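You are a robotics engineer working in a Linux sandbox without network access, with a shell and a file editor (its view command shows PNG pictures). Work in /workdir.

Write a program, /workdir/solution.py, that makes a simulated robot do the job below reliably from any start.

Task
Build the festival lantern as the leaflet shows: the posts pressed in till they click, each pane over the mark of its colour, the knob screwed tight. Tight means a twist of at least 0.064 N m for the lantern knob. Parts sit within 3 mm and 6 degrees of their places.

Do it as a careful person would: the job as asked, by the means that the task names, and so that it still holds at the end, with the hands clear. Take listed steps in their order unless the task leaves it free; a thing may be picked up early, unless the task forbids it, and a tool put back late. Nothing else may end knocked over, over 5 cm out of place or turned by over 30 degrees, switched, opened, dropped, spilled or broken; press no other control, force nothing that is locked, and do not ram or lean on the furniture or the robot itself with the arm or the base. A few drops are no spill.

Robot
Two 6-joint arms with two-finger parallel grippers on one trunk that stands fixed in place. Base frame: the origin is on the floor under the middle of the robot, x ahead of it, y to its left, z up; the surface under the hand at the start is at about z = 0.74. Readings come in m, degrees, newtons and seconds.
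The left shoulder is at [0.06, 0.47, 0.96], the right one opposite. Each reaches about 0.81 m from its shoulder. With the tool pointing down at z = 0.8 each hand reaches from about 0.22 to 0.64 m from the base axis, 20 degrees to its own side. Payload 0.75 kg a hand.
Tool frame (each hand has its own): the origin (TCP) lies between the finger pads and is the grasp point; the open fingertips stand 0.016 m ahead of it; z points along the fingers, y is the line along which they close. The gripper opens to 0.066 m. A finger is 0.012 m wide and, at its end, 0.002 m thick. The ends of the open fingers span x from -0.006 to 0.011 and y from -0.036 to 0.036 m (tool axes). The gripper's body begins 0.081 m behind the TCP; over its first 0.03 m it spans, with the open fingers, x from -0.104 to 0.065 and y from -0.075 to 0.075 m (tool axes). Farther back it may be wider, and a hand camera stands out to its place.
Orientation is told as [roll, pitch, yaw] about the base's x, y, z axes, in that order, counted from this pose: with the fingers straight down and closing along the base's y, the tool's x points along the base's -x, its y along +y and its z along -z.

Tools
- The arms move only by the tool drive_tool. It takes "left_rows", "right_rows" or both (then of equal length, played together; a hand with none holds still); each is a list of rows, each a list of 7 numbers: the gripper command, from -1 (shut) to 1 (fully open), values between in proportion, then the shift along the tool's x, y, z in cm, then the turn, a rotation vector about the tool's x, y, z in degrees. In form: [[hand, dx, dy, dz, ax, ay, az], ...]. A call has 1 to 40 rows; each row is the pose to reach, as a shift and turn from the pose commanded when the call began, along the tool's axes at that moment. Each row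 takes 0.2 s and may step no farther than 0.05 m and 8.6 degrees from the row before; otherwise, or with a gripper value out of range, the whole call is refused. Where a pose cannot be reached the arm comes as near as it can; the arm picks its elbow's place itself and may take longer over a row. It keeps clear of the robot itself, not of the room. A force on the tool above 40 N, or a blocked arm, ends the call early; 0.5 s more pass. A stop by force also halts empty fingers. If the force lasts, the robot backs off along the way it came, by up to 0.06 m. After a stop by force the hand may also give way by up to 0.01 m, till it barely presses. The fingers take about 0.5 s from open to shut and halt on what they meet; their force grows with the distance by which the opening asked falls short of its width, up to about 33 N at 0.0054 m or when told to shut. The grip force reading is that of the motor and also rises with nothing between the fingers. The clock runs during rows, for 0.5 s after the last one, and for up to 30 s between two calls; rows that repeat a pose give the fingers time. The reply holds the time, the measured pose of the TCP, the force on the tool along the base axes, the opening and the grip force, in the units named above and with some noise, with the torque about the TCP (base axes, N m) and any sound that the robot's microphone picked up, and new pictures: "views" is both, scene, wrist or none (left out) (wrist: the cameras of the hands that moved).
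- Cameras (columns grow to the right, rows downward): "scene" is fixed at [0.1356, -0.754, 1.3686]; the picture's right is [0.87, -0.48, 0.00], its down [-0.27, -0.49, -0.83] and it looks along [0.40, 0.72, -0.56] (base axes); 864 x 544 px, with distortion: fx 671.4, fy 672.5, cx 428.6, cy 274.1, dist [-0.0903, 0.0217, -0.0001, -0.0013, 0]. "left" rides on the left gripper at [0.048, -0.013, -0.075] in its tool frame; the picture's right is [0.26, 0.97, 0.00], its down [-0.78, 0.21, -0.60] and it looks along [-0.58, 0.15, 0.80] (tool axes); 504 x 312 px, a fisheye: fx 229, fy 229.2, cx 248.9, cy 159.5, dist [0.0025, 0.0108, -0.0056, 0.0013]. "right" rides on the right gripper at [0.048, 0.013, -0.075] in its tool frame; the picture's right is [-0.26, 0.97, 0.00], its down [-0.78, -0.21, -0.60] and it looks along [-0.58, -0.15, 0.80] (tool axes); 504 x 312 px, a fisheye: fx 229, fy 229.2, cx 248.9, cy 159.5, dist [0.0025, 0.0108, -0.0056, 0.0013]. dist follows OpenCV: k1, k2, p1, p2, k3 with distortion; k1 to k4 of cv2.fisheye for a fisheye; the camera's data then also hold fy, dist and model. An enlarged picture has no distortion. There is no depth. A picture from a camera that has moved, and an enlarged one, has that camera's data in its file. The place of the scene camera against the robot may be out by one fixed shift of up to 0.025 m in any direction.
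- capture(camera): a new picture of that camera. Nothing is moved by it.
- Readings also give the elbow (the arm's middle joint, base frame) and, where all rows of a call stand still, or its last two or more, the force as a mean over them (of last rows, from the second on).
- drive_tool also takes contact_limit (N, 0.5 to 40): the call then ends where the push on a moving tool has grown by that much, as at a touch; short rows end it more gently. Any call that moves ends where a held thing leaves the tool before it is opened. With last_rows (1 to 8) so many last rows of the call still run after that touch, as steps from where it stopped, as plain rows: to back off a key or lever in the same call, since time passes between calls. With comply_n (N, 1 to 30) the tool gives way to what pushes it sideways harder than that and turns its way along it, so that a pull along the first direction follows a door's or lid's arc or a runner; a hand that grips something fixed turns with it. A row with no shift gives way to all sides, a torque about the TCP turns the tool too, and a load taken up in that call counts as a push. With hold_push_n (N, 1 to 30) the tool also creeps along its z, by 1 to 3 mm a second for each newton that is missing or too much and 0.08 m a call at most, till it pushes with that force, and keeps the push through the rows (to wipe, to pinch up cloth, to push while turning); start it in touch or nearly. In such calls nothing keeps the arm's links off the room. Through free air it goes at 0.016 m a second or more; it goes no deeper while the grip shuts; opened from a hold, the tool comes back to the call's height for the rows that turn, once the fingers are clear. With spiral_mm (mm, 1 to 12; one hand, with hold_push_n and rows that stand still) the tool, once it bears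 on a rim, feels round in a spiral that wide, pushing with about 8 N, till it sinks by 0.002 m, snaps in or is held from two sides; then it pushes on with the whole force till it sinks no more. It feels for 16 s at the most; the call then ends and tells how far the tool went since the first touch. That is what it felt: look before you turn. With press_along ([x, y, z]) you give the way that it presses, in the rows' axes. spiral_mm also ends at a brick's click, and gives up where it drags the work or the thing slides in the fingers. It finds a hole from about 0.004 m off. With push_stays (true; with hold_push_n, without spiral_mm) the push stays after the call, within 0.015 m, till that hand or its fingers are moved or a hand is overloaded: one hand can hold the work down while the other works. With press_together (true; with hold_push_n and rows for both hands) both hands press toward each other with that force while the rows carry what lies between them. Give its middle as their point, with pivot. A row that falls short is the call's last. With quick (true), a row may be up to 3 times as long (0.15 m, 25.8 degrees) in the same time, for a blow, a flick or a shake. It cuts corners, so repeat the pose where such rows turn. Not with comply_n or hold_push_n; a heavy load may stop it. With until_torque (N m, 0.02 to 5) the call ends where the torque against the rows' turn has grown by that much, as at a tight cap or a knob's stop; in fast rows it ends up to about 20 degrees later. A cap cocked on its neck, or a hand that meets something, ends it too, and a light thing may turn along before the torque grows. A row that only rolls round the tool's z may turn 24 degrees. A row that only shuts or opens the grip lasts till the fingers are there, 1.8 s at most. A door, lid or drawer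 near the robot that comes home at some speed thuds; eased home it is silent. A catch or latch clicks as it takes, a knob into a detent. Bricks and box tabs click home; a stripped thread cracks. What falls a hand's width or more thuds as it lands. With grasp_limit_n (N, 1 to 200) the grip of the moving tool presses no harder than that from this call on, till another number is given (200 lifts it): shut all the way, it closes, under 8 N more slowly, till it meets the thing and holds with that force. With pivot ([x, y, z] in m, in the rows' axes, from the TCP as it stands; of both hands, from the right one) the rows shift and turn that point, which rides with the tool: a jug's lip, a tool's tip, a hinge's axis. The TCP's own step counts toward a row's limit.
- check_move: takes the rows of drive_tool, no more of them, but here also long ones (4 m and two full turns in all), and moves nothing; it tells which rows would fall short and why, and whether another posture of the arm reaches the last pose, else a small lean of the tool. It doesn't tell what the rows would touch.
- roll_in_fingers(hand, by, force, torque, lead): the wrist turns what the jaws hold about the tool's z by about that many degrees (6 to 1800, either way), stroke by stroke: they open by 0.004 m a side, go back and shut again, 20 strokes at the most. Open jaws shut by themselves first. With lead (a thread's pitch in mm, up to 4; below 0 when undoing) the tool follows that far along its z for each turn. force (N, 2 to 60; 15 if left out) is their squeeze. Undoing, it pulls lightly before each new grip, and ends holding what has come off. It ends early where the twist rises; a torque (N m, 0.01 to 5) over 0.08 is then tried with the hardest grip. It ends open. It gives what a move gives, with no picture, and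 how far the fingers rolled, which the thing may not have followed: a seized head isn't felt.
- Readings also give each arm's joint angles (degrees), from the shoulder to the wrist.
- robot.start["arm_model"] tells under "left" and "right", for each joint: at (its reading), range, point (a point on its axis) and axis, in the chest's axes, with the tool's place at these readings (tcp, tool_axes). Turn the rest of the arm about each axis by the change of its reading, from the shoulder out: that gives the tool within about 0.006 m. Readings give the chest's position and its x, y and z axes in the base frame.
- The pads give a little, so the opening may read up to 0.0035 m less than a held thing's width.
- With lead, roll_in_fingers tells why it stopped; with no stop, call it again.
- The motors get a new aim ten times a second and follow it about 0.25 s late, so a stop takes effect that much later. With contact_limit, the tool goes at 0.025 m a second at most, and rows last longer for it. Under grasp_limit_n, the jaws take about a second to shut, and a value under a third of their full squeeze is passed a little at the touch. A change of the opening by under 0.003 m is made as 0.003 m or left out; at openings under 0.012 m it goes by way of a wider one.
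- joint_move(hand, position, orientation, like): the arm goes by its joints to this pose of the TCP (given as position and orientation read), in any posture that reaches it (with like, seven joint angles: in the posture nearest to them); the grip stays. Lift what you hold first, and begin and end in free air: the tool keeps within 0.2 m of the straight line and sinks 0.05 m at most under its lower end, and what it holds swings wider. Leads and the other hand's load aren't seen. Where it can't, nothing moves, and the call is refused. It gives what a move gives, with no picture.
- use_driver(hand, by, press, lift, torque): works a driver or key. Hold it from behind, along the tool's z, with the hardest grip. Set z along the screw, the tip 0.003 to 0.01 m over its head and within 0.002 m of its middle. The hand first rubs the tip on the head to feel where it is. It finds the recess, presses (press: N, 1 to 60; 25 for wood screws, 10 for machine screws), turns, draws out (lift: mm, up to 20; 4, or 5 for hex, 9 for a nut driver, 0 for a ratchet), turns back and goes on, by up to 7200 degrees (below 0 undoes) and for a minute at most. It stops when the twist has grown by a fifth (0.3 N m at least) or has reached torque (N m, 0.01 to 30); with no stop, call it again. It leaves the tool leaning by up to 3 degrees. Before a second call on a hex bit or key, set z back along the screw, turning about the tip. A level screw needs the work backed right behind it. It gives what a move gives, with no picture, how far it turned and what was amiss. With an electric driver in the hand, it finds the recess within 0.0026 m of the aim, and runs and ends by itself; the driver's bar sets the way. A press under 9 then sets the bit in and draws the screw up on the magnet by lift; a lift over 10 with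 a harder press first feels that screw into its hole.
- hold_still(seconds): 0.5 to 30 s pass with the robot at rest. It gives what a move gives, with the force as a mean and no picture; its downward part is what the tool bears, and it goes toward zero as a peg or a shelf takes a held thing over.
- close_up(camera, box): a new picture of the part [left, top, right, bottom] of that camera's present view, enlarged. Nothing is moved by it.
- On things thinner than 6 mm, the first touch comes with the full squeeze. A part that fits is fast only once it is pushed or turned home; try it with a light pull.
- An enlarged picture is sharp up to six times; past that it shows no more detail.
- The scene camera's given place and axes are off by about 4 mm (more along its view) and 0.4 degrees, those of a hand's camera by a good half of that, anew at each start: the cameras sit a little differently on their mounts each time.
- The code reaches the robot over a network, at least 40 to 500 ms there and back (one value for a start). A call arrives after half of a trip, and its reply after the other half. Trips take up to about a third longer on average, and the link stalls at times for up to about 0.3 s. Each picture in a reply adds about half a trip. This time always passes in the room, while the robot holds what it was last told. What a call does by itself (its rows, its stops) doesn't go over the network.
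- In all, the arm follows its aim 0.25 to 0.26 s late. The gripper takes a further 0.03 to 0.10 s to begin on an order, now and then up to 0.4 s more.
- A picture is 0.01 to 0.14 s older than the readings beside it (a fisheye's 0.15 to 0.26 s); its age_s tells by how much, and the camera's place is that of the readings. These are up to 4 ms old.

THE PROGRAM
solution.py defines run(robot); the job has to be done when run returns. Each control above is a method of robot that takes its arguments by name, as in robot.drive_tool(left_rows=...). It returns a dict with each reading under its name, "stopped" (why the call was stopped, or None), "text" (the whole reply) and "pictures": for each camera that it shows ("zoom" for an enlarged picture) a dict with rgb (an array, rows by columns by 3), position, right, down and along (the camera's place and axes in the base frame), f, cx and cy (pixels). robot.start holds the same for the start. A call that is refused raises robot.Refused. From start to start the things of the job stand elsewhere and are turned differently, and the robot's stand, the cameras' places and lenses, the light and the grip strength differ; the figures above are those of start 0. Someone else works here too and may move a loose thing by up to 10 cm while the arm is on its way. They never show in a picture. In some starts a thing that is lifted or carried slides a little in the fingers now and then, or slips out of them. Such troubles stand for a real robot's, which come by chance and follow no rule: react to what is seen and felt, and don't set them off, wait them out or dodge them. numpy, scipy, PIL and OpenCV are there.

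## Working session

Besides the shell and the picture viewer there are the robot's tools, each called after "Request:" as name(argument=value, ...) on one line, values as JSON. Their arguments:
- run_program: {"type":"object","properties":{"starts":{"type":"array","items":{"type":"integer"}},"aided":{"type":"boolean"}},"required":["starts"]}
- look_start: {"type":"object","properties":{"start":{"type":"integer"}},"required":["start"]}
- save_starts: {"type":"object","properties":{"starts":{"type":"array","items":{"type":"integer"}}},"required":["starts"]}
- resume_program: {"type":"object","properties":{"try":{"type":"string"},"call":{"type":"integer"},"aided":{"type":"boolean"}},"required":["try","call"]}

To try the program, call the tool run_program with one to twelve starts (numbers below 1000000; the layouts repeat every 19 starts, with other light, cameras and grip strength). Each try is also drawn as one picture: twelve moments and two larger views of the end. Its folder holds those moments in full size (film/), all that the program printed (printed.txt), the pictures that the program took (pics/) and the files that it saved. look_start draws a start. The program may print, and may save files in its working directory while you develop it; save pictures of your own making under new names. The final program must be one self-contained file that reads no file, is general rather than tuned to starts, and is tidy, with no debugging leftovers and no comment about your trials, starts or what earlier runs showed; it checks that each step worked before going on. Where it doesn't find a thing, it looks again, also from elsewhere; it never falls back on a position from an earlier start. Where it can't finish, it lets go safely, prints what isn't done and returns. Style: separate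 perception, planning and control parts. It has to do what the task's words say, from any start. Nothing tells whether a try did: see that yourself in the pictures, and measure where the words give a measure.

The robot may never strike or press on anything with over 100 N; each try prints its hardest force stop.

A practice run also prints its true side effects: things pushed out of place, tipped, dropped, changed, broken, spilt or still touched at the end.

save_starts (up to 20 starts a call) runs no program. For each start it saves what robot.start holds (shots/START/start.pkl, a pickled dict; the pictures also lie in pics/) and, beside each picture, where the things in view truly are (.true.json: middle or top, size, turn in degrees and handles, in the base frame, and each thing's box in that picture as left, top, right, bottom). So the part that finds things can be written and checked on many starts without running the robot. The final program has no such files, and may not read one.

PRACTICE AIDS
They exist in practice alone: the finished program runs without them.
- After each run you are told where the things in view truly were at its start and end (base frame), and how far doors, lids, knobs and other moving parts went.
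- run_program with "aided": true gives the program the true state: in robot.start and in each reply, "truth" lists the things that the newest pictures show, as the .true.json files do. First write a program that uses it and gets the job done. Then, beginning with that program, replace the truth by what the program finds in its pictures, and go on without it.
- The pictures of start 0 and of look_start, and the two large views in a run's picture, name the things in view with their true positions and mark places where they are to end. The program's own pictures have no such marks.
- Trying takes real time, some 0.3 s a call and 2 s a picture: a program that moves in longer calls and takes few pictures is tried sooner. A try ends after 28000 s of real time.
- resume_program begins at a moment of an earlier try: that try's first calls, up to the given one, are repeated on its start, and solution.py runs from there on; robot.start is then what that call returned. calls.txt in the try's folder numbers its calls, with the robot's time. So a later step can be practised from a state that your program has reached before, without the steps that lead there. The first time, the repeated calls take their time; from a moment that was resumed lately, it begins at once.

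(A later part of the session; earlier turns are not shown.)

```bash
cd /workdir && cat dev/src/a_geometry.py dev/src/b_shapes.py
```

```text
"""Builds the festival lantern: candle, six posts, six panes, crown ring, dome and knob.

The file has five parts: geometry, the shapes of the things, perception, planning and
control; the job itself follows at the end. Units are metres, radians and newtons.
"""
import functools
import itertools

import cv2
import numpy as np
from scipy.optimize import least_squares
from scipy.spatial import ConvexHull
from scipy.spatial.transform import Rotation

MM = 1e-3
DEG = np.pi / 180
UP = np.array([0.0, 0.0, 1.0])
FINGERS_DOWN = np.diag([-1.0, 1.0, -1.0])
inv = np.linalg.inv
norm = np.linalg.norm


class Trouble(Exception):
    """A step could not be done."""


# ======================================================================================
# Geometry
# ======================================================================================

def frame(rotation=np.eye(3), position=(0, 0, 0)):
    pose = np.eye(4)
    pose[:3, :3], pose[:3, 3] = rotation, position
    return pose


def turn(vector):
    return cv2.Rodrigues(np.asarray(vector, float))[0]


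def shift(x=0.0, y=0.0, z=0.0):
    return frame(position=(x, y, z))


def upright(position, yaw=0.0):
    return frame(turn(UP * yaw), position)


def twist(step):
    """The pose that a shift and a rotation vector stand for."""
    return frame(turn(step[3:6]), step[:3])


def untwist(pose):
    return np.r_[pose[:3, 3], Rotation.from_matrix(pose[:3, :3]).as_rotvec()]


def gap(pose, target):
    """Shift and turn, along the base axes, that take a pose to a target."""
    return np.r_[target[:3, 3] - pose[:3, 3],
                 Rotation.from_matrix(target[:3, :3] @ pose[:3, :3].T).as_rotvec()]


def apply(pose, points):
    return np.asarray(points, float) @ pose[:3, :3].T + pose[:3, 3]


def unit(vectors):
    return vectors / np.maximum(norm(vectors, axis=-1, keepdims=True), 1e-12)


def heading(angle):
    return np.array([np.cos(angle), np.sin(angle), 0.0])


def bearing(vector):
    return np.arctan2(vector[1], vector[0])


def yaw_of(pose):
    return bearing(pose[:3, 0])


def tilt_of(pose):
    return np.arccos(np.clip(pose[2, 2], -1, 1))


def wrap(angle, period=2 * np.pi):
    return (angle + period / 2) % period - period / 2


def polygon(radius, z, corners, start=0.0):
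    angles = start + np.arange(corners) * 2 * np.pi / corners
    return np.c_[radius * np.cos(angles), radius * np.sin(angles), np.full(corners, z)]


def lathe(profile, corners=36, start=0.0):
    """The corners of a body of revolution with the given (radius, height) profile."""
    return np.vstack([polygon(r, z, corners, start) for r, z in profile])


def box(xs, ys, zs):
    return np.array(list(itertools.product(xs, ys, zs)), float)


def along_path(corners, step, closed=True, trim=0.0):
    """Points and tangents spread evenly along a polyline, keeping off its corners by trim."""
    corners = np.asarray(corners, float)
    ends = np.roll(corners, -1, axis=0)
    if not closed:
        corners, ends = corners[:-1], ends[:-1]
    tangents = unit(ends - corners)
    lengths = np.maximum(norm(ends - corners, axis=1) - 2 * trim, 0)
    edges = np.r_[0, np.cumsum(lengths)]
    count = max(int(edges[-1] / step), 1)
    way = (np.arange(count) + 0.5) * edges[-1] / count
    i = np.clip(np.searchsorted(edges, way) - 1, 0, len(corners) - 1)
    return corners[i] + tangents[i] * (way - edges[i] + trim)[:, None], tangents[i]


def thin_out(points, cell):
    return points[np.unique(np.floor(points / cell), axis=0, return_index=True)[1]]


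class Solid:
    """A convex body, given by its corners."""

    def __init__(self, corners):
        hull = ConvexHull(corners)
        self.corners = np.asarray(corners)[hull.vertices]
        self.planes = np.unique(hull.equations.round(6), axis=0)
        self.triangles = np.asarray(corners)[hull.simplices]
        self.middle = self.corners.mean(0)

    def surface(self, step):
        points = [self.corners]
        for a, b, c in self.triangles:
            count = int(max(norm(a - b), norm(b - c), norm(c - a)) / step) + 1
            i, j = np.triu_indices(count + 1)
            points.append(a + np.outer(i / count, b - a) + np.outer(1 - j / count, c - a))
        return np.vstack(points)

    def distance(self, points):
        """How far the points lie outside; a lower bound, and negative inside."""
        return (points @ self.planes[:, :3].T + self.planes[:, 3]).max(-1)

    def hides(self, eye, points, margin):
        """Whether the body, grown by the margin, lies between the eye and the points."""
        at_eye = self.planes[:, :3] @ eye + self.planes[:, 3] - margin
        slope = (points - eye) @ self.planes[:, :3].T
        slope = np.where(np.abs(slope) < 1e-12, 1e-12, slope)
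        crossing = -at_eye / slope
        enter = np.where(slope < 0, crossing, 0).max(1)
        leave = np.where(slope > 0, crossing, 1).min(1)
        return np.maximum(enter, 0) < np.minimum(leave, 1)

    def silhouette(self, eye, step):
        """Points and tangents of the outline that the body shows to the eye."""
        axis = unit(self.middle - eye)
        across = unit(np.cross(axis, [0.31, 0.57, 0.11]))
        rays = self.corners - eye
        flat = rays @ np.c_[across, np.cross(axis, across)] / (rays @ axis)[:, None]
        rim = cv2.convexHull((flat * 1000).astype(np.float32), returnPoints=False).ravel()
        return along_path(self.corners[rim], step)


# ======================================================================================
# The shapes of the things
# ======================================================================================

TABLE = 0.74
BASE_HEIGHT = 22 * MM
SOCKET_CIRCLE = 62 * MM
PEG, POST_BODY, POST_TOP = 13 * MM, 106 * MM, 116 * MM
RING_HEIGHT = 11 * MM
RACK_PITCH = 46 * MM
MARK_COLOURS = ("pink", "orange", "teal") * 2

# The colours of the things under even light.
PAINT = {
    "pink": (205, 75, 145), "orange": (235, 130, 55), "teal": (45, 140, 150), "wood": (150, 95, 70),
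    "table": (205, 170, 125), "blue": (55, 75, 120), "red": (190, 40, 50), "brass": (165, 125, 35),
    "wax": (235, 225, 205), "grey": (70, 70, 78),
}


def contrast(left, right):
    """The way in which the colour changes across an edge, from its right to its left."""
    return unit(np.log(np.array(PAINT[left], float) / PAINT[right]))


class Shape:
    """Convex solids, and the edges by which a camera can place them.

    outlined are those solids whose silhouettes show; lines are (points, tangents) or
    (points, tangents, contrast) of edges that are fixed on the thing.
    """

    def __init__(self, solids=(), outlined=(), lines=(), step=2 * MM):
        self.outlined = [Solid(corners) for corners in outlined]
        self.solids = [Solid(corners) for corners in solids] + self.outlined
        self.lines, self.step = list(lines), step
        self.hull = Solid(np.vstack([solid.corners for solid in self.solids]))
        self.corners = self.hull.corners

    def cloud(self):
        """Points all over the surface."""
        return thin_out(np.vstack([solid.surface(5 * MM) for solid in self.solids]), 6 * MM)

    def edges(self, eye):
        """Points, tangents and contrasts of the edges that the thing does not hide itself."""
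        parts = self.lines + [solid.silhouette(eye, self.step) for solid in self.outlined]
        points, tangents = (np.vstack([part[i] for part in parts]) for i in (0, 1))
        tints = np.vstack([np.tile(part[2] if len(part) > 2 else np.zeros(3), (len(part[0]), 1)) for part in parts])
        shown = ~self.hides(eye, points, -0.15 * MM)
        return points[shown], tangents[shown], tints[shown]

    def hides(self, eye, points, margin):
        hidden = np.zeros(len(points), bool)
        near = np.flatnonzero(self.hull.hides(eye, points, max(margin, 0)))
        if len(near):
            for solid in self.solids:
                hidden[near] |= solid.hides(eye, points[near], margin)
        return hidden


class Group:
    """Several shapes, each with its pose, that a camera places as one."""

    def __init__(self, members):
        self.members = members
        self.corners = np.vstack([apply(pose, shape.corners) for shape, pose in members])

    def edges(self, eye):
        parts = []
        for shape, pose in self.members:
            points, tangents, tints = shape.edges(apply(inv(pose), eye))
            points = apply(pose, points)
            shown = np.ones(len(points), bool)
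            for other, place in self.members:
                if place is not pose:
                    shown &= ~other.hides(apply(inv(place), eye), apply(inv(place), points), -0.15 * MM)
            parts.append((points[shown], tangents[shown] @ pose[:3, :3].T, tints[shown]))
        return tuple(np.vstack(part) for part in zip(*parts))


def round_edge(radius, z, middle=(0, 0, 0), step=3 * MM):
    return along_path(polygon(radius, z, 48) + middle, step)


def socket_pose(k):
    """In the base's frame, the place of post k."""
    return upright(SOCKET_CIRCLE * heading(60 * DEG * k))


def bay_pose(k):
    """In the base's frame, the place of the pane over mark k, between posts k and k + 1."""
    angle = (30 + 60 * k) * DEG
    return upright(SOCKET_CIRCLE * np.cos(30 * DEG) * heading(angle), angle + np.pi / 2)


def mark_corners(k):
    corners = np.array([(48, -17, 0), (72, -17, 0), (72, 17, 0), (48, 17, 0)]) * MM
    return apply(upright((0, 0, 0), (30 + 60 * k) * DEG), corners)


def make_base():
    """The frame lies in the middle of the top, with x toward socket 0."""
    lines = [(*along_path(mark_corners(k), 3 * MM, trim=1.5 * MM), contrast(colour, "wood"))
             for k, colour in enumerate(MARK_COLOURS)]
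    lines.append(along_path(polygon(88 * MM, 0, 6), 4 * MM, trim=2 * MM))
    return Shape([lathe([(88 * MM, -BASE_HEIGHT), (88 * MM, 0)], 6)], lines=lines)


def make_post():
    """The frame lies where the peg begins, with x toward a groove."""
    section = [(5.3, 0.7), (8.45, 2.45), (9.5, 0)]
    top = [(5.8, 0), (8.9, 1.3), (9.5, 0)]
    rib = np.array([(u, side * v, z) for z, corners in ((0, section), (101, section), (105, top))
                    for u, v in corners for side in (1, -1)]) * MM
    ribs = [apply(upright((0, 0, 0), (30 + 60 * k) * DEG), rib) for k in range(6)]
    core = lathe([(5.8 * MM, 0), (5.8 * MM, POST_BODY)], 6, 30 * DEG)
    peg = lathe([(4 * MM, -PEG), (5.2 * MM, 2 * MM - PEG), (5.2 * MM, 0)], 6, 30 * DEG)
    pin = lathe([(4 * MM, POST_BODY), (4 * MM, POST_BODY + 6 * MM), (1.8 * MM, POST_TOP)], 16)
    return Shape([core, peg], ribs + [pin], step=2.5 * MM)


def make_pane():
    """The frame lies in the middle of the foot, with y across the faces."""
    outline = [(22.5, 0), (25.5, 3), (25.5, 101), (22.5, 104)]
    return Shape(outlined=[np.array([(s * x, y, z) for x, z in outline for s in (1, -1) for y in (-1.5, 1.5)]) * MM])


def make_ring():
    """The frame lies in the middle of the underside, with x toward a hole."""
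    piece = np.array([(80, 0), (60, 34.64), (36.1, 20.85), (41.7, 0)]) * MM
    pieces = [apply(upright((0, 0, 0), 60 * DEG * k), [(x, side * y, z) for x, y in piece for z in (0, RING_HEIGHT)])
              for k in range(6) for side in (1, -1)]
    lines = [along_path(polygon(80 * MM, RING_HEIGHT, 6), 3 * MM, trim=2 * MM), round_edge(41.7 * MM, RING_HEIGHT)]
    lines += [round_edge(6.3 * MM, RING_HEIGHT, socket_pose(k)[:3, 3]) for k in range(6)]
    return Shape(pieces, lines=lines)


def make_dome():
    """The frame lies in the middle of the underside."""
    shell = [(46 * np.cos(a), 5 + 36 * np.sin(a)) for a in np.linspace(0, 80 * DEG, 9)]
    neck, stud = [(11.4, 38), (11.4, 52), (10.5, 53)], [(2.9, 53), (2.9, 63.5), (2, 65)]
    return Shape([lathe(np.array([(40, 0), (40, 5)]) * MM)], [lathe(np.array(p) * MM) for p in (shell, neck, stud)])


def make_rack():
    """The tray with its two racks. The frame lies on the table under the first post, x along the row."""
    batten = np.array([(-13, -14), (243, -14), (247, -10), (247, 10), (243, 14), (-13, 14), (-17, 10), (-17, -10)])
    rails = [[(-15, y, 24), (245, y, 24)] for y in (97, 143)]
    lines = [along_path(np.c_[batten, np.full(8, 19)] * MM, 5 * MM)]
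    lines += [along_path(np.array(rail) * MM, 5 * MM, closed=False) for rail in rails]
    solids = [np.array([(x, y, z) for x, y in batten for z in (4, 19)]), box((-17, 247), (97, 143), (4, 24)),
              box((-23, 253), (-42, 192), (0, 10))]
    return Shape([corners * MM for corners in solids], lines=lines)


BASE, POST, PANE, RING, DOME, RACK = make_base(), make_post(), make_pane(), make_ring(), make_dome(), make_rack()
CANDLE = Shape(outlined=[lathe(np.array(profile) * MM) for profile in
                         ([(19, 0), (19, 38.5), (17.8, 40)], [(2.2, 40), (4, 45), (0.8, 58)])])

KNOB = Shape(outlined=[lathe(np.array(profile) * MM) for profile in
                       ([(12, 0), (12, 14.5), (11, 16), (4.6, 20.5)], [(4.6, 20.5), (3.3, 25.5), (0.3, 28)])], step=1.5 * MM)

# One finger in the tool's frame, with its tip on the plane y = 0, and the rest of the hand.
FINGER_PARTS = [
    np.vstack([box((-2, 8), (0, 3), [17]), box((-28, 20), (2, 26), [-35])]) * MM,
    np.vstack([box((-28, 20), (2, 26), [-35]), box((-34, 27), (3, 28), [-47, -75])]) * MM,
]
FINGERS = [Shape([part * [1, side, 1] for part in FINGER_PARTS]) for side in (1, -1)]
HAND = Shape([box((-50, 28), (-75, 75), (-72, -200)) * MM, box((-104, 0), (-45, 45), (-90, -140)) * MM,
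              box((25, 65), (-30, 30), (-68, -95)) * MM])
PAD = np.array([2.5, 0, 11]) * MM        # where the fingertips press
ROBOT_PLATE = Shape([box((0.13, 0.175), (-0.6, 0.6), (0.82, 0.855))])
```

```bash
cd /workdir && cat dev/src/c_vision.py
```

```text
# ======================================================================================
# Perception
# ======================================================================================

class Lens:
    """A pinhole or fisheye projection."""

    def __init__(self, data):
        self.focal = np.array([data["f"], data.get("fy", data["f"])], float)
        self.centre = np.array([data["cx"], data["cy"]], float)
        self.fisheye = np.array(data["dist"], float) if data.get("model") == "fisheye" else None
        self.size = np.array(data["rgb"].shape[1::-1])

    def project(self, rays):
        if self.fisheye is None:
            return self.centre + self.focal * rays[..., :2] / np.maximum(rays[..., 2:], 1e-4)
        off = np.maximum(norm(rays[..., :2], axis=-1, keepdims=True), 1e-9)
        angle = np.arctan2(off, rays[..., 2:])
        k1, k2, k3, k4 = self.fisheye
        a2 = np.minimum(angle, 1.5) ** 2
        return self.centre + self.focal * rays[..., :2] / off * angle * (1 + a2 * (k1 + a2 * (k2 + a2 * (k3 + a2 * k4))))

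    def inside(self, pixels, border=2):
        within = np.all((pixels > border) & (pixels < self.size - 1 - border), axis=-1)
        if self.fisheye is not None:
            within &= norm(pixels - self.centre, axis=-1) < 0.49 * self.size[0]
        return within


class Picture:
    """What a hand's camera saw, with the camera's true pose and the things that block its view."""

    def __init__(self, data, pose, blockers):
        self.lens, self.rgb = Lens(data), np.asarray(data["rgb"], np.float32)
        self.smooth = cv2.GaussianBlur(self.rgb, (0, 0), 0.8)
        self.pose, self.blockers = pose, blockers

    @property
    def eye(self):
        return self.pose[:3, 3]

    def project(self, points):
        return self.lens.project((points - self.eye) @ self.pose[:3, :3])

    def shows(self, points, others=()):
        """Whether the points lie in the picture, clear of the fingers and of other things."""
        shown = self.lens.inside(self.project(points))
        for (shape, pose), margin in [(b, 1.5 * MM) for b in self.blockers] + [(o, 0.7 * MM) for o in others]:
            rest = np.flatnonzero(shown)
            if len(rest):
                local = inv(pose)
                shown[rest] = ~shape.hides(apply(local, self.eye), apply(local, points[rest]), margin)
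        return shown

    def sample(self, pixels, image=None):
        pixels = pixels.astype(np.float32).reshape(len(pixels), -1, 2)
        return cv2.remap(self.smooth if image is None else image, pixels, None, cv2.INTER_LINEAR,
                         borderMode=cv2.BORDER_REPLICATE)


class Probes:
    """Short scan lines across the edges that a thing would show in a picture."""

    SPACING = 0.5

    def __init__(self, picture, shape, pose, reach, others):
        points, tangents, tints = shape.edges(apply(inv(pose), picture.eye))
        world = apply(pose, points)
        shown = picture.shows(world, others)
        points, tangents, tints, world = points[shown], tangents[shown], tints[shown], world[shown]
        pixels = picture.project(world)
        moves = np.stack([picture.project(world + 1e-5 * axis) - pixels for axis in pose[:3, :3].T], -1) / 1e-5
        along = np.einsum("nij,nj->ni", moves, tangents)
        across = unit(along[:, ::-1] * [1, -1])
        pull = np.einsum("ni,nij->nj", across, moves)
        self.count = len(points)
        self.scale = norm(pull, axis=1)                       # pixels for each metre
        self.jacobian = np.c_[pull, np.cross(points, pull)]   # pixels for each unit of twist
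        self.weight = np.minimum(norm(along, axis=1) / np.maximum(self.scale, 1e-9), 1)
        if not self.count:
            return
        self.half = int(np.clip(reach * np.median(self.scale), 2.5, 90) / self.SPACING) + 2
        self.offsets = np.arange(-self.half, self.half + 1) * self.SPACING
        lines = pixels[:, None] + across[:, None] * self.offsets[:, None]
        colours = np.mean([picture.sample(lines + (unit(along) * k)[:, None]) for k in (-1.5, 0, 1.5)], axis=0)
        change = np.gradient(colours, self.SPACING, axis=1)
        self.steepness = norm(change, axis=2)
        relative = change / (colours + 15)
        strength = self.steepness / (norm(colours, axis=2) + 40)
        agreement = np.einsum("nsc,nc->ns", unit(relative), tints)
        gate = np.where(tints.any(1)[:, None], np.clip(agreement * 2 - 0.4, 0, 1), 1)
        self.response = np.tanh((strength / 0.025) ** 1.5) * gate * picture.lens.inside(lines, 1)
        self.peaks = np.zeros(self.response.shape, bool)
        middle = self.steepness[:, 1:-1]
        self.peaks[:, 1:-1] = (middle > self.steepness[:, :-2]) & (middle >= self.steepness[:, 2:])
        self.quality = self.peaks * self.response * np.sqrt(self.steepness / (self.steepness.max(1, keepdims=True) + 1e-6))

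    def scores(self, steps, blur):
        """How well the edges are met after each of these twists."""
        kernel = np.exp(-0.5 * (np.arange(-3 * blur, 3 * blur + 0.1, self.SPACING) / blur) ** 2)
        side = len(kernel) // 2
        padded = np.pad(self.quality, ((0, 0), (side, len(kernel))))
        spread = np.max([padded[:, i:i + len(self.offsets)] * k for i, k in enumerate(kernel)], axis=0)
        spread[:, [0, -1]] = 0
        spread = (spread * self.weight[:, None]).astype(np.float32)
        rows = np.arange(self.count)
        out = []
        for chunk in np.array_split(steps, len(steps) // 2000 + 1):
            index = np.clip(np.rint(chunk @ self.jacobian.T / self.SPACING).astype(int) + self.half, 0, 2 * self.half)
            out.append(spread[rows, index].sum(1))
        return np.concatenate(out)

    def match(self, reach):
        """For each scan line the offset of the likeliest edge, in pixels, and its strength."""
        sigma = np.maximum(reach * self.scale / 1.5, 1.2)[:, None]
        i = np.clip((self.quality * np.exp(-0.5 * (self.offsets / sigma) ** 2)).argmax(1), 1, 2 * self.half - 1)
        rows = np.arange(self.count)
        before, top, after = (self.steepness[rows, i + k] for k in (-1, 0, 1))
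        fine = np.clip(0.5 * (before - after) / np.minimum(before - 2 * top + after, -1e-6), -1, 1)
        return self.offsets[i] + fine * self.SPACING, self.response[rows, i] * self.peaks[rows, i]


class Fit:
    """A pose found in pictures: share is the part of the expected edges that was met."""

    def __init__(self, pose, share=0.0, count=0, covariance=None):
        self.pose, self.share, self.count, self.covariance = pose, share, count, covariance


def spread_of(shifts, turns):
    """A covariance of twists from standard deviations in millimetres and degrees."""
    return np.diag(np.r_[np.broadcast_to(shifts, 3) * MM, np.broadcast_to(turns, 3) * DEG] ** 2)


def scan_poses(pictures, shape, pose, covariance, others, keep):
    """The best few poses on a grid that spans the uncertainty of the given pose."""
    root = np.linalg.cholesky(covariance)
    first = [p for p in (Probes(picture, shape, pose, 0, others) for picture in pictures) if p.count]
    if not first:
        return [pose]
    moved = np.vstack([p.jacobian @ root / p.scale[:, None] for p in first])
    probes = [p for p in (Probes(picture, shape, pose, 2.5 * norm(moved, axis=1).max(), others) for picture in pictures)
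              if p.count]
    effect = np.vstack([p.jacobian @ root for p in probes])
    values, directions = np.linalg.eigh(effect.T @ effect / len(effect))
    sizes = np.sqrt(np.maximum(values, 1e-12))
    cell = 1.2
    while np.prod(2 * np.floor(2.5 * sizes / cell) + 1) > 30000:
        cell *= 1.15
    grid = np.stack(np.meshgrid(*[np.arange(-n, n + 1) * cell / size for size, n in
                                  zip(sizes, np.floor(2.5 * sizes / cell))]), -1).reshape(-1, 6)
    grid = grid[norm(grid, axis=1) < 3.2]
    steps = grid @ directions.T @ root.T
    scores = sum(p.scores(steps, 0.75 * cell) for p in probes) / len(effect) - 0.004 * (grid ** 2).sum(1)
    best = []
    for _ in range(keep):
        i = scores.argmax()
        best.append(pose @ twist(steps[i]))
        scores[norm((grid - grid[i]) * sizes, axis=1) < 2.5 * cell] = -np.inf
        if np.isinf(scores.max()):
            break
    return best


def refine_pose(pictures, shape, pose, expected, covariance, others, reaches):
    """Pulls the thing's edges onto those of the pictures, from a pose that is nearly right."""
    stiffness = inv(covariance)
    fit = Fit(pose)
    for reach in reaches:
        probes = [p for p in (Probes(picture, shape, pose, reach, others) for picture in pictures) if p.count]
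        if not probes:
            return fit
        offsets, strengths = (np.concatenate(x) for x in zip(*[p.match(reach) for p in probes]))
        jacobian, scale, weight = (np.concatenate([getattr(p, name) for p in probes])
                                   for name in ("jacobian", "scale", "weight"))
        noise = np.hypot(0.3, 0.1 * MM * scale)
        drift = untwist(inv(expected) @ pose)
        step = np.zeros(6)
        for width in np.geomspace(np.maximum(reach * scale / 2, noise), noise, 6):
            miss = offsets - jacobian @ step
            trust = 0.25 * weight * strengths / (1 + (miss / width) ** 2) ** 2 / noise ** 2
            information = jacobian.T @ (jacobian * trust[:, None]) + stiffness
            step = np.linalg.solve(information, jacobian.T @ (trust * offsets) - stiffness @ drift)
        pose = pose @ twist(step)
        met = weight * np.minimum(2 * strengths, 1) * np.exp(-0.5 * ((offsets - jacobian @ step) / (2 * noise)) ** 2)
        fit = Fit(pose, met.sum() / weight.sum(), met.sum(), inv(information))
    return fit


def fit_pose(pictures, shape, expected, covariance, others=(), keep=3):
    """The pose near the expected one at which the shape fits the pictures best."""
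    fits = [refine_pose(pictures, shape, pose, expected, covariance, others, (1.5 * MM, 0.8 * MM, 0.5 * MM))
            for pose in scan_poses(pictures, shape, expected, covariance, others, keep)]

    def merit(fit):
        drift = untwist(inv(expected) @ fit.pose)
        return fit.share - 0.004 * drift @ np.linalg.solve(covariance, drift)

    return max(fits, key=merit)


def colour_likeness(rgb, colour):
    """From 0 to 1, how much each pixel has the hue and depth of a paint, however bright."""
    def chroma(values):
        logs = np.log(np.asarray(values, np.float32) + 10)
        return logs - logs.mean(-1, keepdims=True)

    pixels, paint = chroma(rgb), chroma(PAINT[colour])
    depth = norm(pixels, axis=-1) + 1e-6
    cosine = pixels @ unit(paint) / depth
    return (np.clip((cosine - 0.8) / 0.12, 0, 1) * np.clip(depth / norm(paint) * 5 - 1.2, 0, 1)).astype(np.float32)


class TopView:
    """A grid over the table, onto which pictures are laid as if all they show lay at one height."""

    def __init__(self, low, high, cell):
        self.low, self.cell = np.asarray(low, float), cell
        self.xs, self.ys = (np.arange(a, b, cell) for a, b in zip(low, high))

    def lay(self, pictures, images, z):
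        """The mean of the images (one for each picture) where seen, and how often each cell is seen."""
        points = np.stack([*np.meshgrid(self.xs, self.ys, indexing="ij"), np.full((len(self.xs), len(self.ys)), z)], -1)
        total, seen = 0, 0
        for picture, image in zip(pictures, images):
            shown = picture.shows(points.reshape(-1, 3)).reshape(points.shape[:2])
            total = total + picture.sample(picture.project(points), image).reshape(*shown.shape, -1) * shown[..., None]
            seen = seen + shown
        return total / np.maximum(seen, 1)[..., None], seen

    def correlate(self, layer, points, weights):
        """For each cell the weighted sum of the layer at these points around it."""
        index = np.rint(points[:, :2] / self.cell).astype(int)
        half = np.abs(index).max()
        kernel = np.zeros((2 * half + 1, 2 * half + 1), np.float32)
        np.add.at(kernel, tuple((index + half).T), weights)
        return cv2.filter2D(layer.astype(np.float32), -1, kernel, borderType=cv2.BORDER_CONSTANT)

    def place(self, index):
        return self.low + np.array(index) * self.cell


def disc_points(radius, cell):
    points = box(np.arange(-radius, radius, cell), np.arange(-radius, radius, cell), [0])
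    return points[norm(points, axis=1) < radius]


def spot_base(picture, low, high):
    """The likeliest pose of the base in one picture by its pink and teal marks, and its score."""
    view = TopView(low, high, 3 * MM)
    z = TABLE + BASE_HEIGHT
    layers = view.lay([picture], [np.dstack([colour_likeness(picture.smooth, c) for c in ("pink", "teal")])], z)[0]
    disc = disc_points(0.095, 1.5 * MM)
    weights = []
    for colour in ("pink", "teal"):
        marks = [Solid(np.vstack([mark_corners(k) + UP, mark_corners(k) - UP]))
                 for k in range(6) if MARK_COLOURS[k] == colour]
        outside = np.min([mark.distance(disc) for mark in marks], axis=0)
        weights.append(np.where(outside < 0, 1.0, np.where(outside > 6 * MM, -0.5, 0)) / (2 * (outside < 0).sum()))
    best = (-np.inf, None)
    for yaw in np.arange(0, np.pi, 6 * DEG):
        points = apply(upright((0, 0, 0), yaw), disc)
        score = sum(view.correlate(layers[..., i], points, weights[i]) for i in range(2))
        index = np.unravel_index(score.argmax(), score.shape)
        if score[index] > best[0]:
            best = (score[index], upright((*view.place(index), z), yaw))
    return best[1], best[0]
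```

```bash
cd /workdir && cat dev/src/d_chain.py dev/src/e_world.py
```

```text
# ======================================================================================
# Planning
# ======================================================================================

JOINTS = [0, 1, 3, 4, 5, 6]          # the readings hold one entry that is no joint
LEAST_ELBOW = 33 * DEG               # straighter than this the arm cannot be placed well
LEAST_WRIST = 14 * DEG               # and straighter than this the wrist winds up
LIMIT_MARGIN = 7 * DEG


def tool_rotation(yaw, tilt=0.0, lean=0.0):
    """Fingers down and turned by yaw; tilt swings them away from the camera, lean to the side."""
    return turn(UP * yaw) @ turn([0, -tilt, 0]) @ turn([lean, 0, 0]) @ FINGERS_DOWN


def camera_pose(picture):
    axes = np.array([picture["right"], picture["down"], picture["along"]], float).T
    return frame(Rotation.from_matrix(axes).as_matrix(), picture["position"])


class Chain:
    """The kinematics of one arm. Joint angles are always those that the motors read."""

    def __init__(self, start, side):
        model = start["arm_model"][side]
        chest = frame(np.array(start["chest axes"]).T, start["chest position"])
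        self.home = np.array(model["at"])[JOINTS] * DEG
        self.axes = unit(np.array(model["axis"])[JOINTS] @ chest[:3, :3].T)
        self.points = apply(chest, np.array(model["point"])[JOINTS])
        self.limits = np.array(model["range"])[JOINTS] * DEG + [LIMIT_MARGIN, -LIMIT_MARGIN]
        self.limits[[2, 4], 0] = LEAST_ELBOW, LEAST_WRIST
        axes = Rotation.from_matrix(np.array(model["tool_axes"]).T).as_matrix()
        self.tool = chest @ frame(axes, model["tcp"])
        self.shoulder = self.points[1]
        self.hand_length = norm(self.tool[:3, 3] - self.points[4])
        self.given_mount = inv(self.tool) @ camera_pose(start["pictures"][side])
        self.mount = self.given_mount
        self.offsets = np.zeros(6)

    def links(self, q):
        """The tool's pose as the motors read it, with each joint's axis and point."""
        pose, axes, points = np.eye(4), np.empty((6, 3)), np.empty((6, 3))
        for j, (axis, point, angle) in enumerate(zip(self.axes, self.points, q - self.home)):
            axes[j], points[j] = pose[:3, :3] @ axis, pose[:3, :3] @ point + pose[:3, 3]
            rotation = turn(axis * angle)
            pose = pose @ frame(rotation, point - rotation @ point)
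        return pose @ self.tool, axes, points

    def read_pose(self, q):
        return self.links(q)[0]

    def pose(self, q):
        """Where the tool truly is."""
        return self.links(q + self.offsets)[0]

    def jacobian(self, q, point):
        """How a point that rides with the tool shifts and turns with each joint."""
        _, axes, points = self.links(q + self.offsets)
        return np.vstack([np.cross(axes, point - points).T, axes.T])

    def read_joints(self, target, seed):
        """The joint angles near the seed at which the motors read this pose, or None."""
        q = np.array(seed, float)
        for _ in range(30):
            pose, axes, points = self.links(q)
            error = np.r_[target[:3, 3] - pose[:3, 3],
                          cv2.Rodrigues(target[:3, :3] @ pose[:3, :3].T)[0].ravel()]
            if np.abs(error).max() < 2e-5:
                return q
            jac = np.vstack([np.cross(axes, pose[:3, 3] - points).T, axes.T])
            step = np.linalg.solve(jac.T @ jac + 1e-7 * np.eye(6), jac.T @ error)
            q += step * min(1, 0.5 / np.abs(step).max())
        return None

    def wrist(self, pose):
        return pose[:3, 3] - self.hand_length * pose[:3, 2]

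    def stretch(self, pose):
        return norm(self.wrist(pose) - self.shoulder)

    def joints(self, target, seed=None):
        """The joint angles, within their limits, that truly bring the tool to a pose, or None."""
        if not 0.2 < self.stretch(target) < 0.6:
            return None
        if seed is None:
            azimuth = bearing(self.wrist(target) - self.shoulder)
            roll = wrap(bearing(target[:3, 1]) - np.pi / 2 - azimuth)
            seed = np.array([azimuth * self.axes[0, 2], 0.5, 1.3, 0.0, 1.3, 0.0])
            seed[5] = roll * np.sign(self.links(seed)[1][5, 2])
        q = self.read_joints(target, seed + self.offsets)
        if q is None:
            return None
        q -= self.offsets
        return q if np.all((q > self.limits[:, 0]) & (q < self.limits[:, 1])) else None

    def sharpen(self, q, read_pose, turn_error):
        """Joint angles that are known only roughly, made exact by the pose that was read with them."""
        pose, axes, points = self.links(q)
        weights = 1 / np.r_[[0.05 * MM] * 3, [turn_error] * 3]
        jac = np.vstack([np.cross(axes, pose[:3, 3] - points).T, axes.T]) * weights[:, None]
        return q + np.linalg.solve(jac.T @ jac + np.eye(6) / (0.05 * DEG) ** 2, jac.T @ (gap(pose, read_pose) * weights))

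    def nudge(self, q, target, tip, fixed, give=0.15 * MM):
        """Joint angles near q that bring the tip, a point of the tool, to where the target pose has it.

        The fixed joints stay as they are; the tool's tilt and, by give, the tip's height make up for that.
        """
        weights = 1 / np.r_[0.1 * MM, 0.1 * MM, give, 1 * DEG, 1 * DEG, 0.5 * DEG]
        free = np.setdiff1d(np.arange(6), fixed)
        q = q.copy()
        for _ in range(2):
            pose = self.pose(q)
            error = np.r_[apply(target, tip) - apply(pose, tip), gap(pose, target)[3:]] * weights
            jac = self.jacobian(q, apply(pose, tip))[:, free] * weights[:, None]
            q[free] += np.linalg.solve(jac.T @ jac + np.eye(len(free)) / (3 * DEG) ** 2, jac.T @ error)
        return q

    def line(self, q, target, step):
        """Joint angles along the straight way of the tool to a pose, or None."""
        start = self.pose(q)
        move = gap(start, target)
        count = int(np.ceil(max(norm(move[:3]) / step, norm(move[3:]) / (5 * DEG), 1)))
        path = []
        for share in np.arange(1, count + 1) / count:
            q = self.joints(frame(turn(move[3:] * share) @ start[:3, :3], start[:3, 3] + move[:3] * share), q)
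            if q is None:
                return None
            path.append(q)
        return path

    def swing(self, q, goal):
        """Joint angles from one posture to another: the wrist goes straight and never winds up."""
        first, last = self.pose(q), self.pose(goal)
        a, b = self.wrist(first), self.wrist(last)
        far = max(norm(b - a), norm(last[:3, 3] - first[:3, 3]))
        count = int(np.ceil(max(far / 0.025, np.abs(goal - q).max() / (5 * DEG), 1)))
        path = []
        for share in np.arange(1, count) / count:
            between = q + (goal - q) * share
            rotation = self.pose(between)[:3, :3]
            found = self.joints(frame(rotation, a + (b - a) * share + self.hand_length * rotation[:, 2]), between)
            path.append(between if found is None else found)
        return path + [goal]


def calibrate(chains, sightings):
    """Fits joint offsets and camera mounts to sightings of the lantern base.

    A sighting holds the arm's side, its joint angles, the base's pose in the camera's frame
    and a key that is the same for all sightings of the base in one place. Returns the base's
    pose for each key.
    """
    sides, keys = list(chains), sorted({s[3] for s in sightings})
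    first = {}
    for side, q, seen, key in reversed(sightings):
        pose = chains[side].pose(q) @ chains[side].mount @ seen
        first[key] = [pose[0, 3], pose[1, 3], yaw_of(pose)]
    spread = np.tile(np.r_[[1.5 * DEG] * 6, [2 * MM] * 3, [0.25 * DEG] * 3], len(sides))

    def unpack(x):
        arms = {side: (x[12 * i:12 * i + 6], chains[side].given_mount @ twist(x[12 * i + 6:12 * i + 12]))
                for i, side in enumerate(sides)}
        rest = x[len(spread):]
        bases = {key: upright((*rest[1 + 3 * i:3 + 3 * i], rest[0]), rest[3 + 3 * i]) for i, key in enumerate(keys)}
        return arms, bases

    def errors(x):
        arms, bases = unpack(x)
        out = [x[:len(spread)] / spread, [(x[len(spread)] - TABLE - BASE_HEIGHT) / (2 * MM)]]
        for side, q, seen, key in sightings:
            offsets, mount = arms[side]
            miss = inv(bases[key]) @ chains[side].read_pose(q + offsets) @ mount @ seen
            out += [miss[:3, 3] / (0.25 * MM), cv2.Rodrigues(miss[:3, :3])[0].ravel() / (0.1 * DEG)]
        return np.concatenate(out)

    guess = np.concatenate([np.r_[chains[side].offsets, untwist(inv(chains[side].given_mount) @ chains[side].mount)]
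                            for side in sides] + [[TABLE + BASE_HEIGHT]] + [first[key] for key in keys])
    rough = least_squares(errors, guess, x_scale=0.01, max_nfev=10).x
    arms, bases = unpack(least_squares(errors, rough, x_scale=0.01, loss="soft_l1", f_scale=2, max_nfev=15).x)
    for side, (offsets, mount) in arms.items():
        chains[side].offsets, chains[side].mount = offsets, mount
    return bases


class Thing:
    """A shape at a pose. It rides with its holder: another thing, an arm or nothing."""

    def __init__(self, kind, shape, pose, holder=None):
        self.kind, self.shape, self.local, self.holder = kind, shape, pose, holder

    @property
    def pose(self):
        return self.local if self.holder is None else self.holder.pose @ self.local

    @property
    def position(self):
        return self.pose[:3, 3]

    def put(self, pose, holder=None):
        self.holder, self.local = holder, pose if holder is None else inv(holder.pose) @ pose


class World:
    """All things whose places are known."""

    def __init__(self):
        self.things = [Thing("robot", ROBOT_PLATE, np.eye(4))]
        self.floor = TABLE + 0.145       # the hands stay above all that may stand there, till it has been seen

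    def add(self, kind, shape, pose, holder=None):
        self.things.append(Thing(kind, shape, pose, holder))
        return self.things[-1]

    def on(self, holder, kind=None):
        return [thing for thing in self.things if thing.holder is holder and kind in (None, thing.kind)]

    def scenery(self, without=()):
        return [(thing.shape, thing.pose) for thing in self.things if thing not in without]


class Clearance:
    """Tells how far a hand and its load stay from the table and from the things not ignored."""

    def __init__(self, world, opening, load=None, ignore=()):
        """load is a shape with its pose in the tool's frame."""
        self.cloud = np.vstack([apply(pose, shape.cloud) for shape, pose in world.scenery(ignore)])
        parts = [(solid, shift(y=side * opening / 2)) for finger, side in zip(FINGERS, (1, -1)) for solid in finger.solids]
        parts += [(solid, np.eye(4)) for solid in HAND.solids]
        if load:
            parts.append((load[0].hull, load[1]))
        self.planes = [solid.planes @ inv(pose) for solid, pose in parts]
        corners = [apply(pose, solid.corners) for solid, pose in parts]
        self.bounds = [(c.min(0) - 0.03, c.max(0) + 0.03) for c in corners]
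        self.corners, self.floor = np.vstack(corners), world.floor

    def __call__(self, tool):
        corners = apply(tool, self.corners)
        room = min(corners[:, 2].min() - self.floor, 0.03)
        near = self.cloud[self.cloud[:, 2] > corners[:, 2].min() - 0.03]
        local = apply(inv(tool), near[norm(near - tool[:3, 3], axis=1) < 0.3])
        for planes, (low, high) in zip(self.planes, self.bounds):
            points = local[np.all((local > low) & (local < high), axis=1)]
            if len(points):
                room = min(room, (points @ planes[:, :3].T + planes[:, 3]).max(1).min())
        return room


ROUTE_MARGIN = 0.018


def plan_route(chain, clearance, q, goal):
    """Joint angles along a way between two postures that keeps clear of everything, or None."""
    ends = [chain.pose(q), chain.pose(goal)]
    rooms = [clearance(end) for end in ends]

    def free_leg(a, b):
        path = chain.swing(a, b)
        for before, after in zip([a] + path, path):
            for pose in (chain.pose((before + after) / 2), chain.pose(after)):
                need = min(room - 2 * MM + 0.25 * norm(pose[:3, 3] - end[:3, 3]) for end, room in zip(ends, rooms))
                if clearance(pose) < min(need, ROUTE_MARGIN):
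                    return None
        return path

    def through(vias):
        stops, path = [q, *vias, goal], []
        for a, b in zip(stops, stops[1:]):
            leg = None if b is None else free_leg(a, b)
            if leg is None:
                return None
            path += leg + leg[-1:]
        return path

    def raised(seed, z):
        pose = chain.pose(seed)
        pose[2, 3] = max(pose[2, 3], z)
        inward = unit((chain.shoulder - pose[:3, 3]) * [1, 1, 0])
        options = (chain.joints(frame(position=inward * back) @ pose, seed) for back in np.arange(0, 0.13, 0.01))
        return next((option for option in options if option is not None), None)

    def proposals():
        yield []
        for z in np.arange(min(end[2, 3] for end in ends) + 0.03, 1.13, 0.025):
            yield [raised(end, z) for end, pose in zip((q, goal), ends) if pose[2, 3] < z]
        random = np.random.default_rng(0)
        for _ in range(150):
            seeds = [q + (goal - q) * share for share in np.sort(random.random(random.integers(1, 3)))]
            yield [chain.joints(frame(position=random.normal((0, 0, 0.05), 0.06)) @ chain.pose(seed), seed)
                   for seed in seeds]

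    return next((path for path in map(through, proposals()) if path), None)


def view_posture(chain, target, distance, roll=0.0, tilt=0.0, lean=0.0, off=20 * DEG):
    """Joint angles at which the camera sees a point from a distance, so far off the tool's axis, or None."""
    rotation = tool_rotation(bearing(target - chain.shoulder) + roll, tilt, lean)
    sight = chain.mount[:3, 3] * [1, 0, 1] + distance * np.array([-np.sin(off), 0, np.cos(off)])
    return chain.joints(frame(rotation, target - rotation @ sight))
```

```bash
cd /workdir && cat dev/src/f_arm.py dev/src/hooks.py 2>/dev/null; cat dev/hooks.py dev/x_common.py
```

```text
# ======================================================================================
# Control
# ======================================================================================

FULL_OPENING = 0.066
STIFFNESS = np.array([250.0, 320.0, 180.0, 60.0, 135.0, 60.0])     # N m for each radian
SHOULDER, ELBOW = 1, 2


class Arm:
    """Drives one arm in joint space, making up for the sag and the friction of its joints."""

    def __init__(self, robot, side):
        self.robot, self.side = robot, side
        self.chain = Chain(robot.start, side)
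        self.lens = Lens(robot.start["pictures"][side])
        sag = np.array([0.0, 1.1, 0.45, 0.0, 0.0, 0.0]) * DEG
        play = np.array([0.12, 0.7, 0.4, 0.25, 0.3, 0.2]) * DEG
        self.lag = np.array([sag - play, sag + play])     # angle less command, when turning up and down
        self.grip = 1.0
        self.absorb(robot.start)
        self.aim = self.q.copy()
        self.commanded = self.chain.read_pose(self.q)

    def absorb(self, reply):
        """Takes over the readings of a reply."""
        def reading(name):
            return np.array(reply[f"{self.side}_{name}"], float)

        rotation = Rotation.from_euler("xyz", reading("orientation"), degrees=True).as_matrix() @ FINGERS_DOWN
        self.measured = frame(rotation, reading("position"))
        self.q = self.chain.sharpen(reading("joint angles")[JOINTS] * DEG, self.measured, 0.03 * DEG)
        self.opening = float(reading("gripper_width"))
        self.reply = reply

    @property
    def pose(self):
        return self.chain.pose(self.q)

    def anchor(self):
        """Rises a little by a joint move, after which the commanded pose is known exactly."""
        target = shift(z=0.015) @ self.measured
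        angles = Rotation.from_matrix(target[:3, :3] @ FINGERS_DOWN).as_euler("xyz", degrees=True)
        like = self.reply[f"{self.side}_joint angles"]
        self.absorb(self.robot.joint_move(hand=self.side, position=target[:3, 3].tolist(),
                                          orientation=angles.tolist(), like=like))
        self.recommand(target)

    def recommand(self, pose):
        self.commanded = pose
        aim = self.chain.read_joints(pose, self.q)
        self.aim = self.q.copy() if aim is None else aim

    def drive(self, aims, **options):
        """Plays commanded joint angles as rows. Returns why the arm was stopped, or None."""
        steps, last = [], self.aim
        for aim in aims:
            move = gap(self.chain.read_pose(last), self.chain.read_pose(aim))
            count = int(np.ceil(max(norm(move[:3]) / 0.045, norm(move[3:]) / (7.8 * DEG), 1)))
            steps += [last + (aim - last) * (i + 1) / count for i in range(count)]
            last = aim
        while steps:
            poses, rows = [self.chain.read_pose(aim) for aim in steps[:40]], []
            for pose in poses:
                row = untwist(inv(self.commanded) @ pose)
                if norm(row[3:]) > 165 * DEG:
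                    break
                rows.append([self.grip, *(row[:3] * 100).tolist(), *(row[3:] / DEG).tolist()])
            reply = self.robot.drive_tool(**{f"{self.side}_rows": rows}, **options)
            self.absorb(reply)
            short = [text for name, text in reply.items() if "out of reach" in name]
            if reply["stopped"] or short:
                self.recommand(self.measured)
                return reply["stopped"] or short[0]
            self.commanded, self.aim, steps = poses[len(rows) - 1], steps[len(rows) - 1], steps[len(rows):]
        return None

    def travel(self, path):
        """Goes briskly along a path of joint angles, to within a few millimetres."""
        return self.drive([q - self.lag.mean(0) for q in path])

    def creep(self, path, free=True, extra=0.0):
        """Goes slowly along a path, each command leading its joint by the lag that was last seen.

        free tells that nothing is touched on the way; extra is added to the commands by the end.
        """
        aims, aim, turned, sense = [], self.aim, self.q, np.zeros(6)
        for i, q in enumerate(path):
            moving = np.abs(q - turned) > 0.03 * DEG
            sense, turned = np.where(moving, np.sign(q - turned), sense), np.where(moving, q, turned)
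            aim = np.select([sense > 0, sense < 0], q - self.lag, aim)
            aims.append(aim + extra * (i + 1) / len(path))
        stopped = self.drive(aims + aims[-1:])
        if free and not stopped:
            miss = np.clip(self.q - path[-1], -0.5 * DEG, 0.5 * DEG)
            self.lag += miss * np.array([sense > 0, sense < 0]) * np.where(miss * sense < 0, 0.8, 0.5)
        return stopped

    def slide(self, target, step=5 * MM, **options):
        """Creeps straight to a pose."""
        path = self.chain.line(self.q, target, step)
        if path is None:
            raise Trouble(f"the {self.side} hand cannot reach on")
        return self.creep(path, **options)

    def settle(self, target, tip, tolerance=0.5 * MM, tries=6):
        """Brings the tip over its place at the target pose by the joints that move most finely."""
        for _ in range(tries):
            if norm((apply(target, tip) - apply(self.pose, tip))[:2]) < tolerance:
                break
            self.creep([self.chain.nudge(self.q, target, tip, [SHOULDER, ELBOW], give=0.05)])

    def dip(self, target, tip, step=2 * MM, **options):
        """Creeps a short way to a pose with the elbow at rest, since the elbow moves in jerks."""
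        start, path = apply(self.pose, tip), [self.q]
        way = apply(target, tip) - start
        count = int(norm(way) / step) + 1
        for left in np.arange(count - 1, -1, -1) / count:
            path.append(self.chain.nudge(path[-1], shift(z=-way[2] * left) @ target, tip, [ELBOW]))
        return self.creep(path[1:], **options)

    def push_aims(self, force, tip):
        """What has to be added to the commands for the tip to press down with a force."""
        return self.chain.jacobian(self.q, apply(self.pose, tip))[2] * -force / STIFFNESS

    def set_opening(self, opening):
        self.grip = float(np.clip(2 * opening / FULL_OPENING - 1, -1, 1))

    def move_fingers(self, opening, **options):
        self.set_opening(opening)
        return self.drive([self.aim] * 2, **options)

    def fingers(self, pose=None, opening=None):
        """The two fingers as shapes with their poses."""
        pose = self.pose if pose is None else pose
        half = (self.opening if opening is None else opening) / 2
        return [(FINGERS[0], pose @ shift(y=half)), (FINGERS[1], pose @ shift(y=-half))]

    def as_picture(self, data):
        self.q = self.chain.sharpen(self.q, camera_pose(data) @ inv(self.chain.given_mount), 0.005 * DEG)
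        picture = Picture(data, self.pose @ self.chain.mount, self.fingers())
        picture.q, picture.tool = self.q, self.pose
        return picture

    def capture(self):
        return self.as_picture(self.robot.capture(camera=self.side)["pictures"][self.side])

    def close_up(self, points, border=4):
        """An enlarged picture of the part of the view in which these points lie."""
        pixels = self.lens.project(apply(inv(self.pose @ self.chain.mount), points))
        low = np.clip(pixels.min(0) - border, 0, self.lens.size - 30)
        high = np.clip(pixels.max(0) + border, low + 30, self.lens.size)
        reply = self.robot.close_up(camera=self.side, box=[int(v) for v in (*low, *high)])
        return self.as_picture(reply["pictures"]["zoom"])




# ---------------------------------------------------------------- development hooks
import pickle, time, traceback
np.set_printoptions(suppress=True, precision=2, linewidth=200)
LOG = []; PICS = []; MOVES = []; NOTES = []
def _strip(r):
    r = dict(r); r['pictures'] = {c: {k: v for k, v in p.items() if k != 'rgb'} for c, p in r.get('pictures', {}).items()}; return r
class Rec:
    def __init__(s, robot):
        s.r = robot; s.start = robot.start; s.Refused = robot.Refused; s.real = {}; s.t = 0; s.truth = robot.start.get('truth')
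        LOG.append(('start', {}, _strip(robot.start)))
    def __getattr__(s, name):
        f = getattr(s.r, name)
        def g(**k):
            t0 = time.time(); r = f(**k); s.real[name] = s.real.get(name, 0) + time.time() - t0
            LOG.append((name, k, _strip(r))); s.t = r.get('t', s.t); s.truth = r.get('truth', s.truth)
            return r
        return g
_as_picture = Arm.as_picture
def _as_picture2(self, data):
    p = _as_picture(self, data); p.index = len(PICS)
    PICS.append(dict(side=self.side, pose=p.pose, tool=p.tool, q=p.q, opening=self.opening, call=len(LOG) - 1, f=data['f'], cx=data['cx'], cy=data['cy'], position=np.array(data['position'])))
    return p
Arm.as_picture = _as_picture2
_creep = Arm.creep
def _creep2(self, path, *a, **k):
    q0 = self.q.copy(); lag = self.lag.copy(); aim0 = self.aim.copy(); r = _creep(self, path, *a, **k)
    MOVES.append(dict(side=self.side, q0=q0, aim0=aim0, path=np.array(path), q=self.q.copy(), aim=self.aim.copy(), lag=lag, stopped=r, call=len(LOG) - 1, k=k, a=a))
    return r
Arm.creep = _creep2
_run = globals().get('run')
def run(robot):
    robot = Rec(robot); t0 = time.time(); globals()['ROBOT'] = robot
    try:
        (globals().get('experiment') or _run)(robot)
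    except Exception:
        print(traceback.format_exc()[-700:])
    finally:
        pickle.dump(dict(log=LOG, pics=PICS, moves=MOVES, notes=NOTES), open('log.pkl', 'wb'))
        print('real %.0f s' % (time.time() - t0), {k: round(v) for k, v in robot.real.items()}, 'pics', len(PICS), 'cpu %.0f' % time.process_time())

W = World()
def xgo(arm, q, load=None, ignore=()):
    path = plan_route(arm.chain, Clearance(W, .066 if load is None else arm.opening, load, ignore), arm.q, q)
    if path is None: raise Trouble('no route')
    s = arm.travel(path)
    if s: print('stopped', s)

def xpark(arm):
    s = 1 if arm.side == 'left' else -1
    xgo(arm, arm.chain.joints(frame(tool_rotation(s * 10 * DEG), (0.36, s * 0.52, 1.04))))

def truth(name):
    return [t for t in list(ROBOT.truth) + TRUTH if name in t['name']]

def sight(arm, T, cov, key=0):
    p = arm.close_up(apply(T, BASE.corners), 8)
    f = fit_pose([p], BASE, T, cov)
    return (arm.side, p.q, inv(p.pose) @ f.pose, key), f

VIEWS = [(.27, 0, 10, 0, 22), (.36, 0, 0, -25, 32), (.24, 40, 25, -25, 18), (.24, 80, 25, -25, 32), (.24, -80, 25, 25, 32), (.24, -80, -15, 25, 18)]
def xcalibrate(arm, chains, sightings, T=None, key=0):
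    p = arm.capture()
    if T is None:
        T, s = spot_base(p, (.15, -.4), (.7, .4))
        T = fit_pose([p], BASE, T, spread_of((3, 3, 10), (3, 3, 3))).pose
    n = 0
    for v in VIEWS:
        qs = (view_posture(arm.chain, T[:3, 3], d, *np.array(v[1:]) * DEG) for d in np.arange(v[0], .5, .03))
        q = next((q for q in qs if q is not None and arm.chain.pose(q)[2, 3] > .93), None)
        if q is None: print('skip', v); continue
        xgo(arm, q)
        if n < 2:
            p = arm.capture(); T1, s = spot_base(p, T[:2, 3] - .12, T[:2, 3] + .12)
            if abs(wrap(yaw_of(T1) - yaw_of(T))) > np.pi / 2: T1 = T1 @ upright((0, 0, 0), np.pi)
            T1 = fit_pose([p], BASE, T1, spread_of((3, 3, 10), (3, 3, 3))).pose
        else: T1 = T
        s, f = sight(arm, T1, spread_of(2, 1) if n < 2 else spread_of(4, 1.5), key)
        g = gap(T, f.pose); n += 1
        print(arm.side[0], 'share %.2f' % f.share, (g[:3] * 1e3).round(1), (g[3:] / DEG).round(2))
        if f.share > .5:
            sightings.append(s); T = calibrate(chains, sightings)[key]
    return T

def zoom(arm, target, size, d, roll, tilt, off=25, lean=0):
    target = np.array(target)
    q = view_posture(arm.chain, target, d, roll * DEG, tilt * DEG, lean * DEG, off * DEG)
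    if q is None: print('no view', target, d, roll, tilt); return
    xgo(arm, q); p = arm.close_up(target + box(*[(-size, size)] * 3) * .62, 0); NOTES.append((p.index, target)); return p

def odd(arm):
    return {k: v for k, v in arm.reply.items() if not k.startswith(('left', 'right', 'chest', 'text', 'truth', 'pictures')) and v is not None}
```

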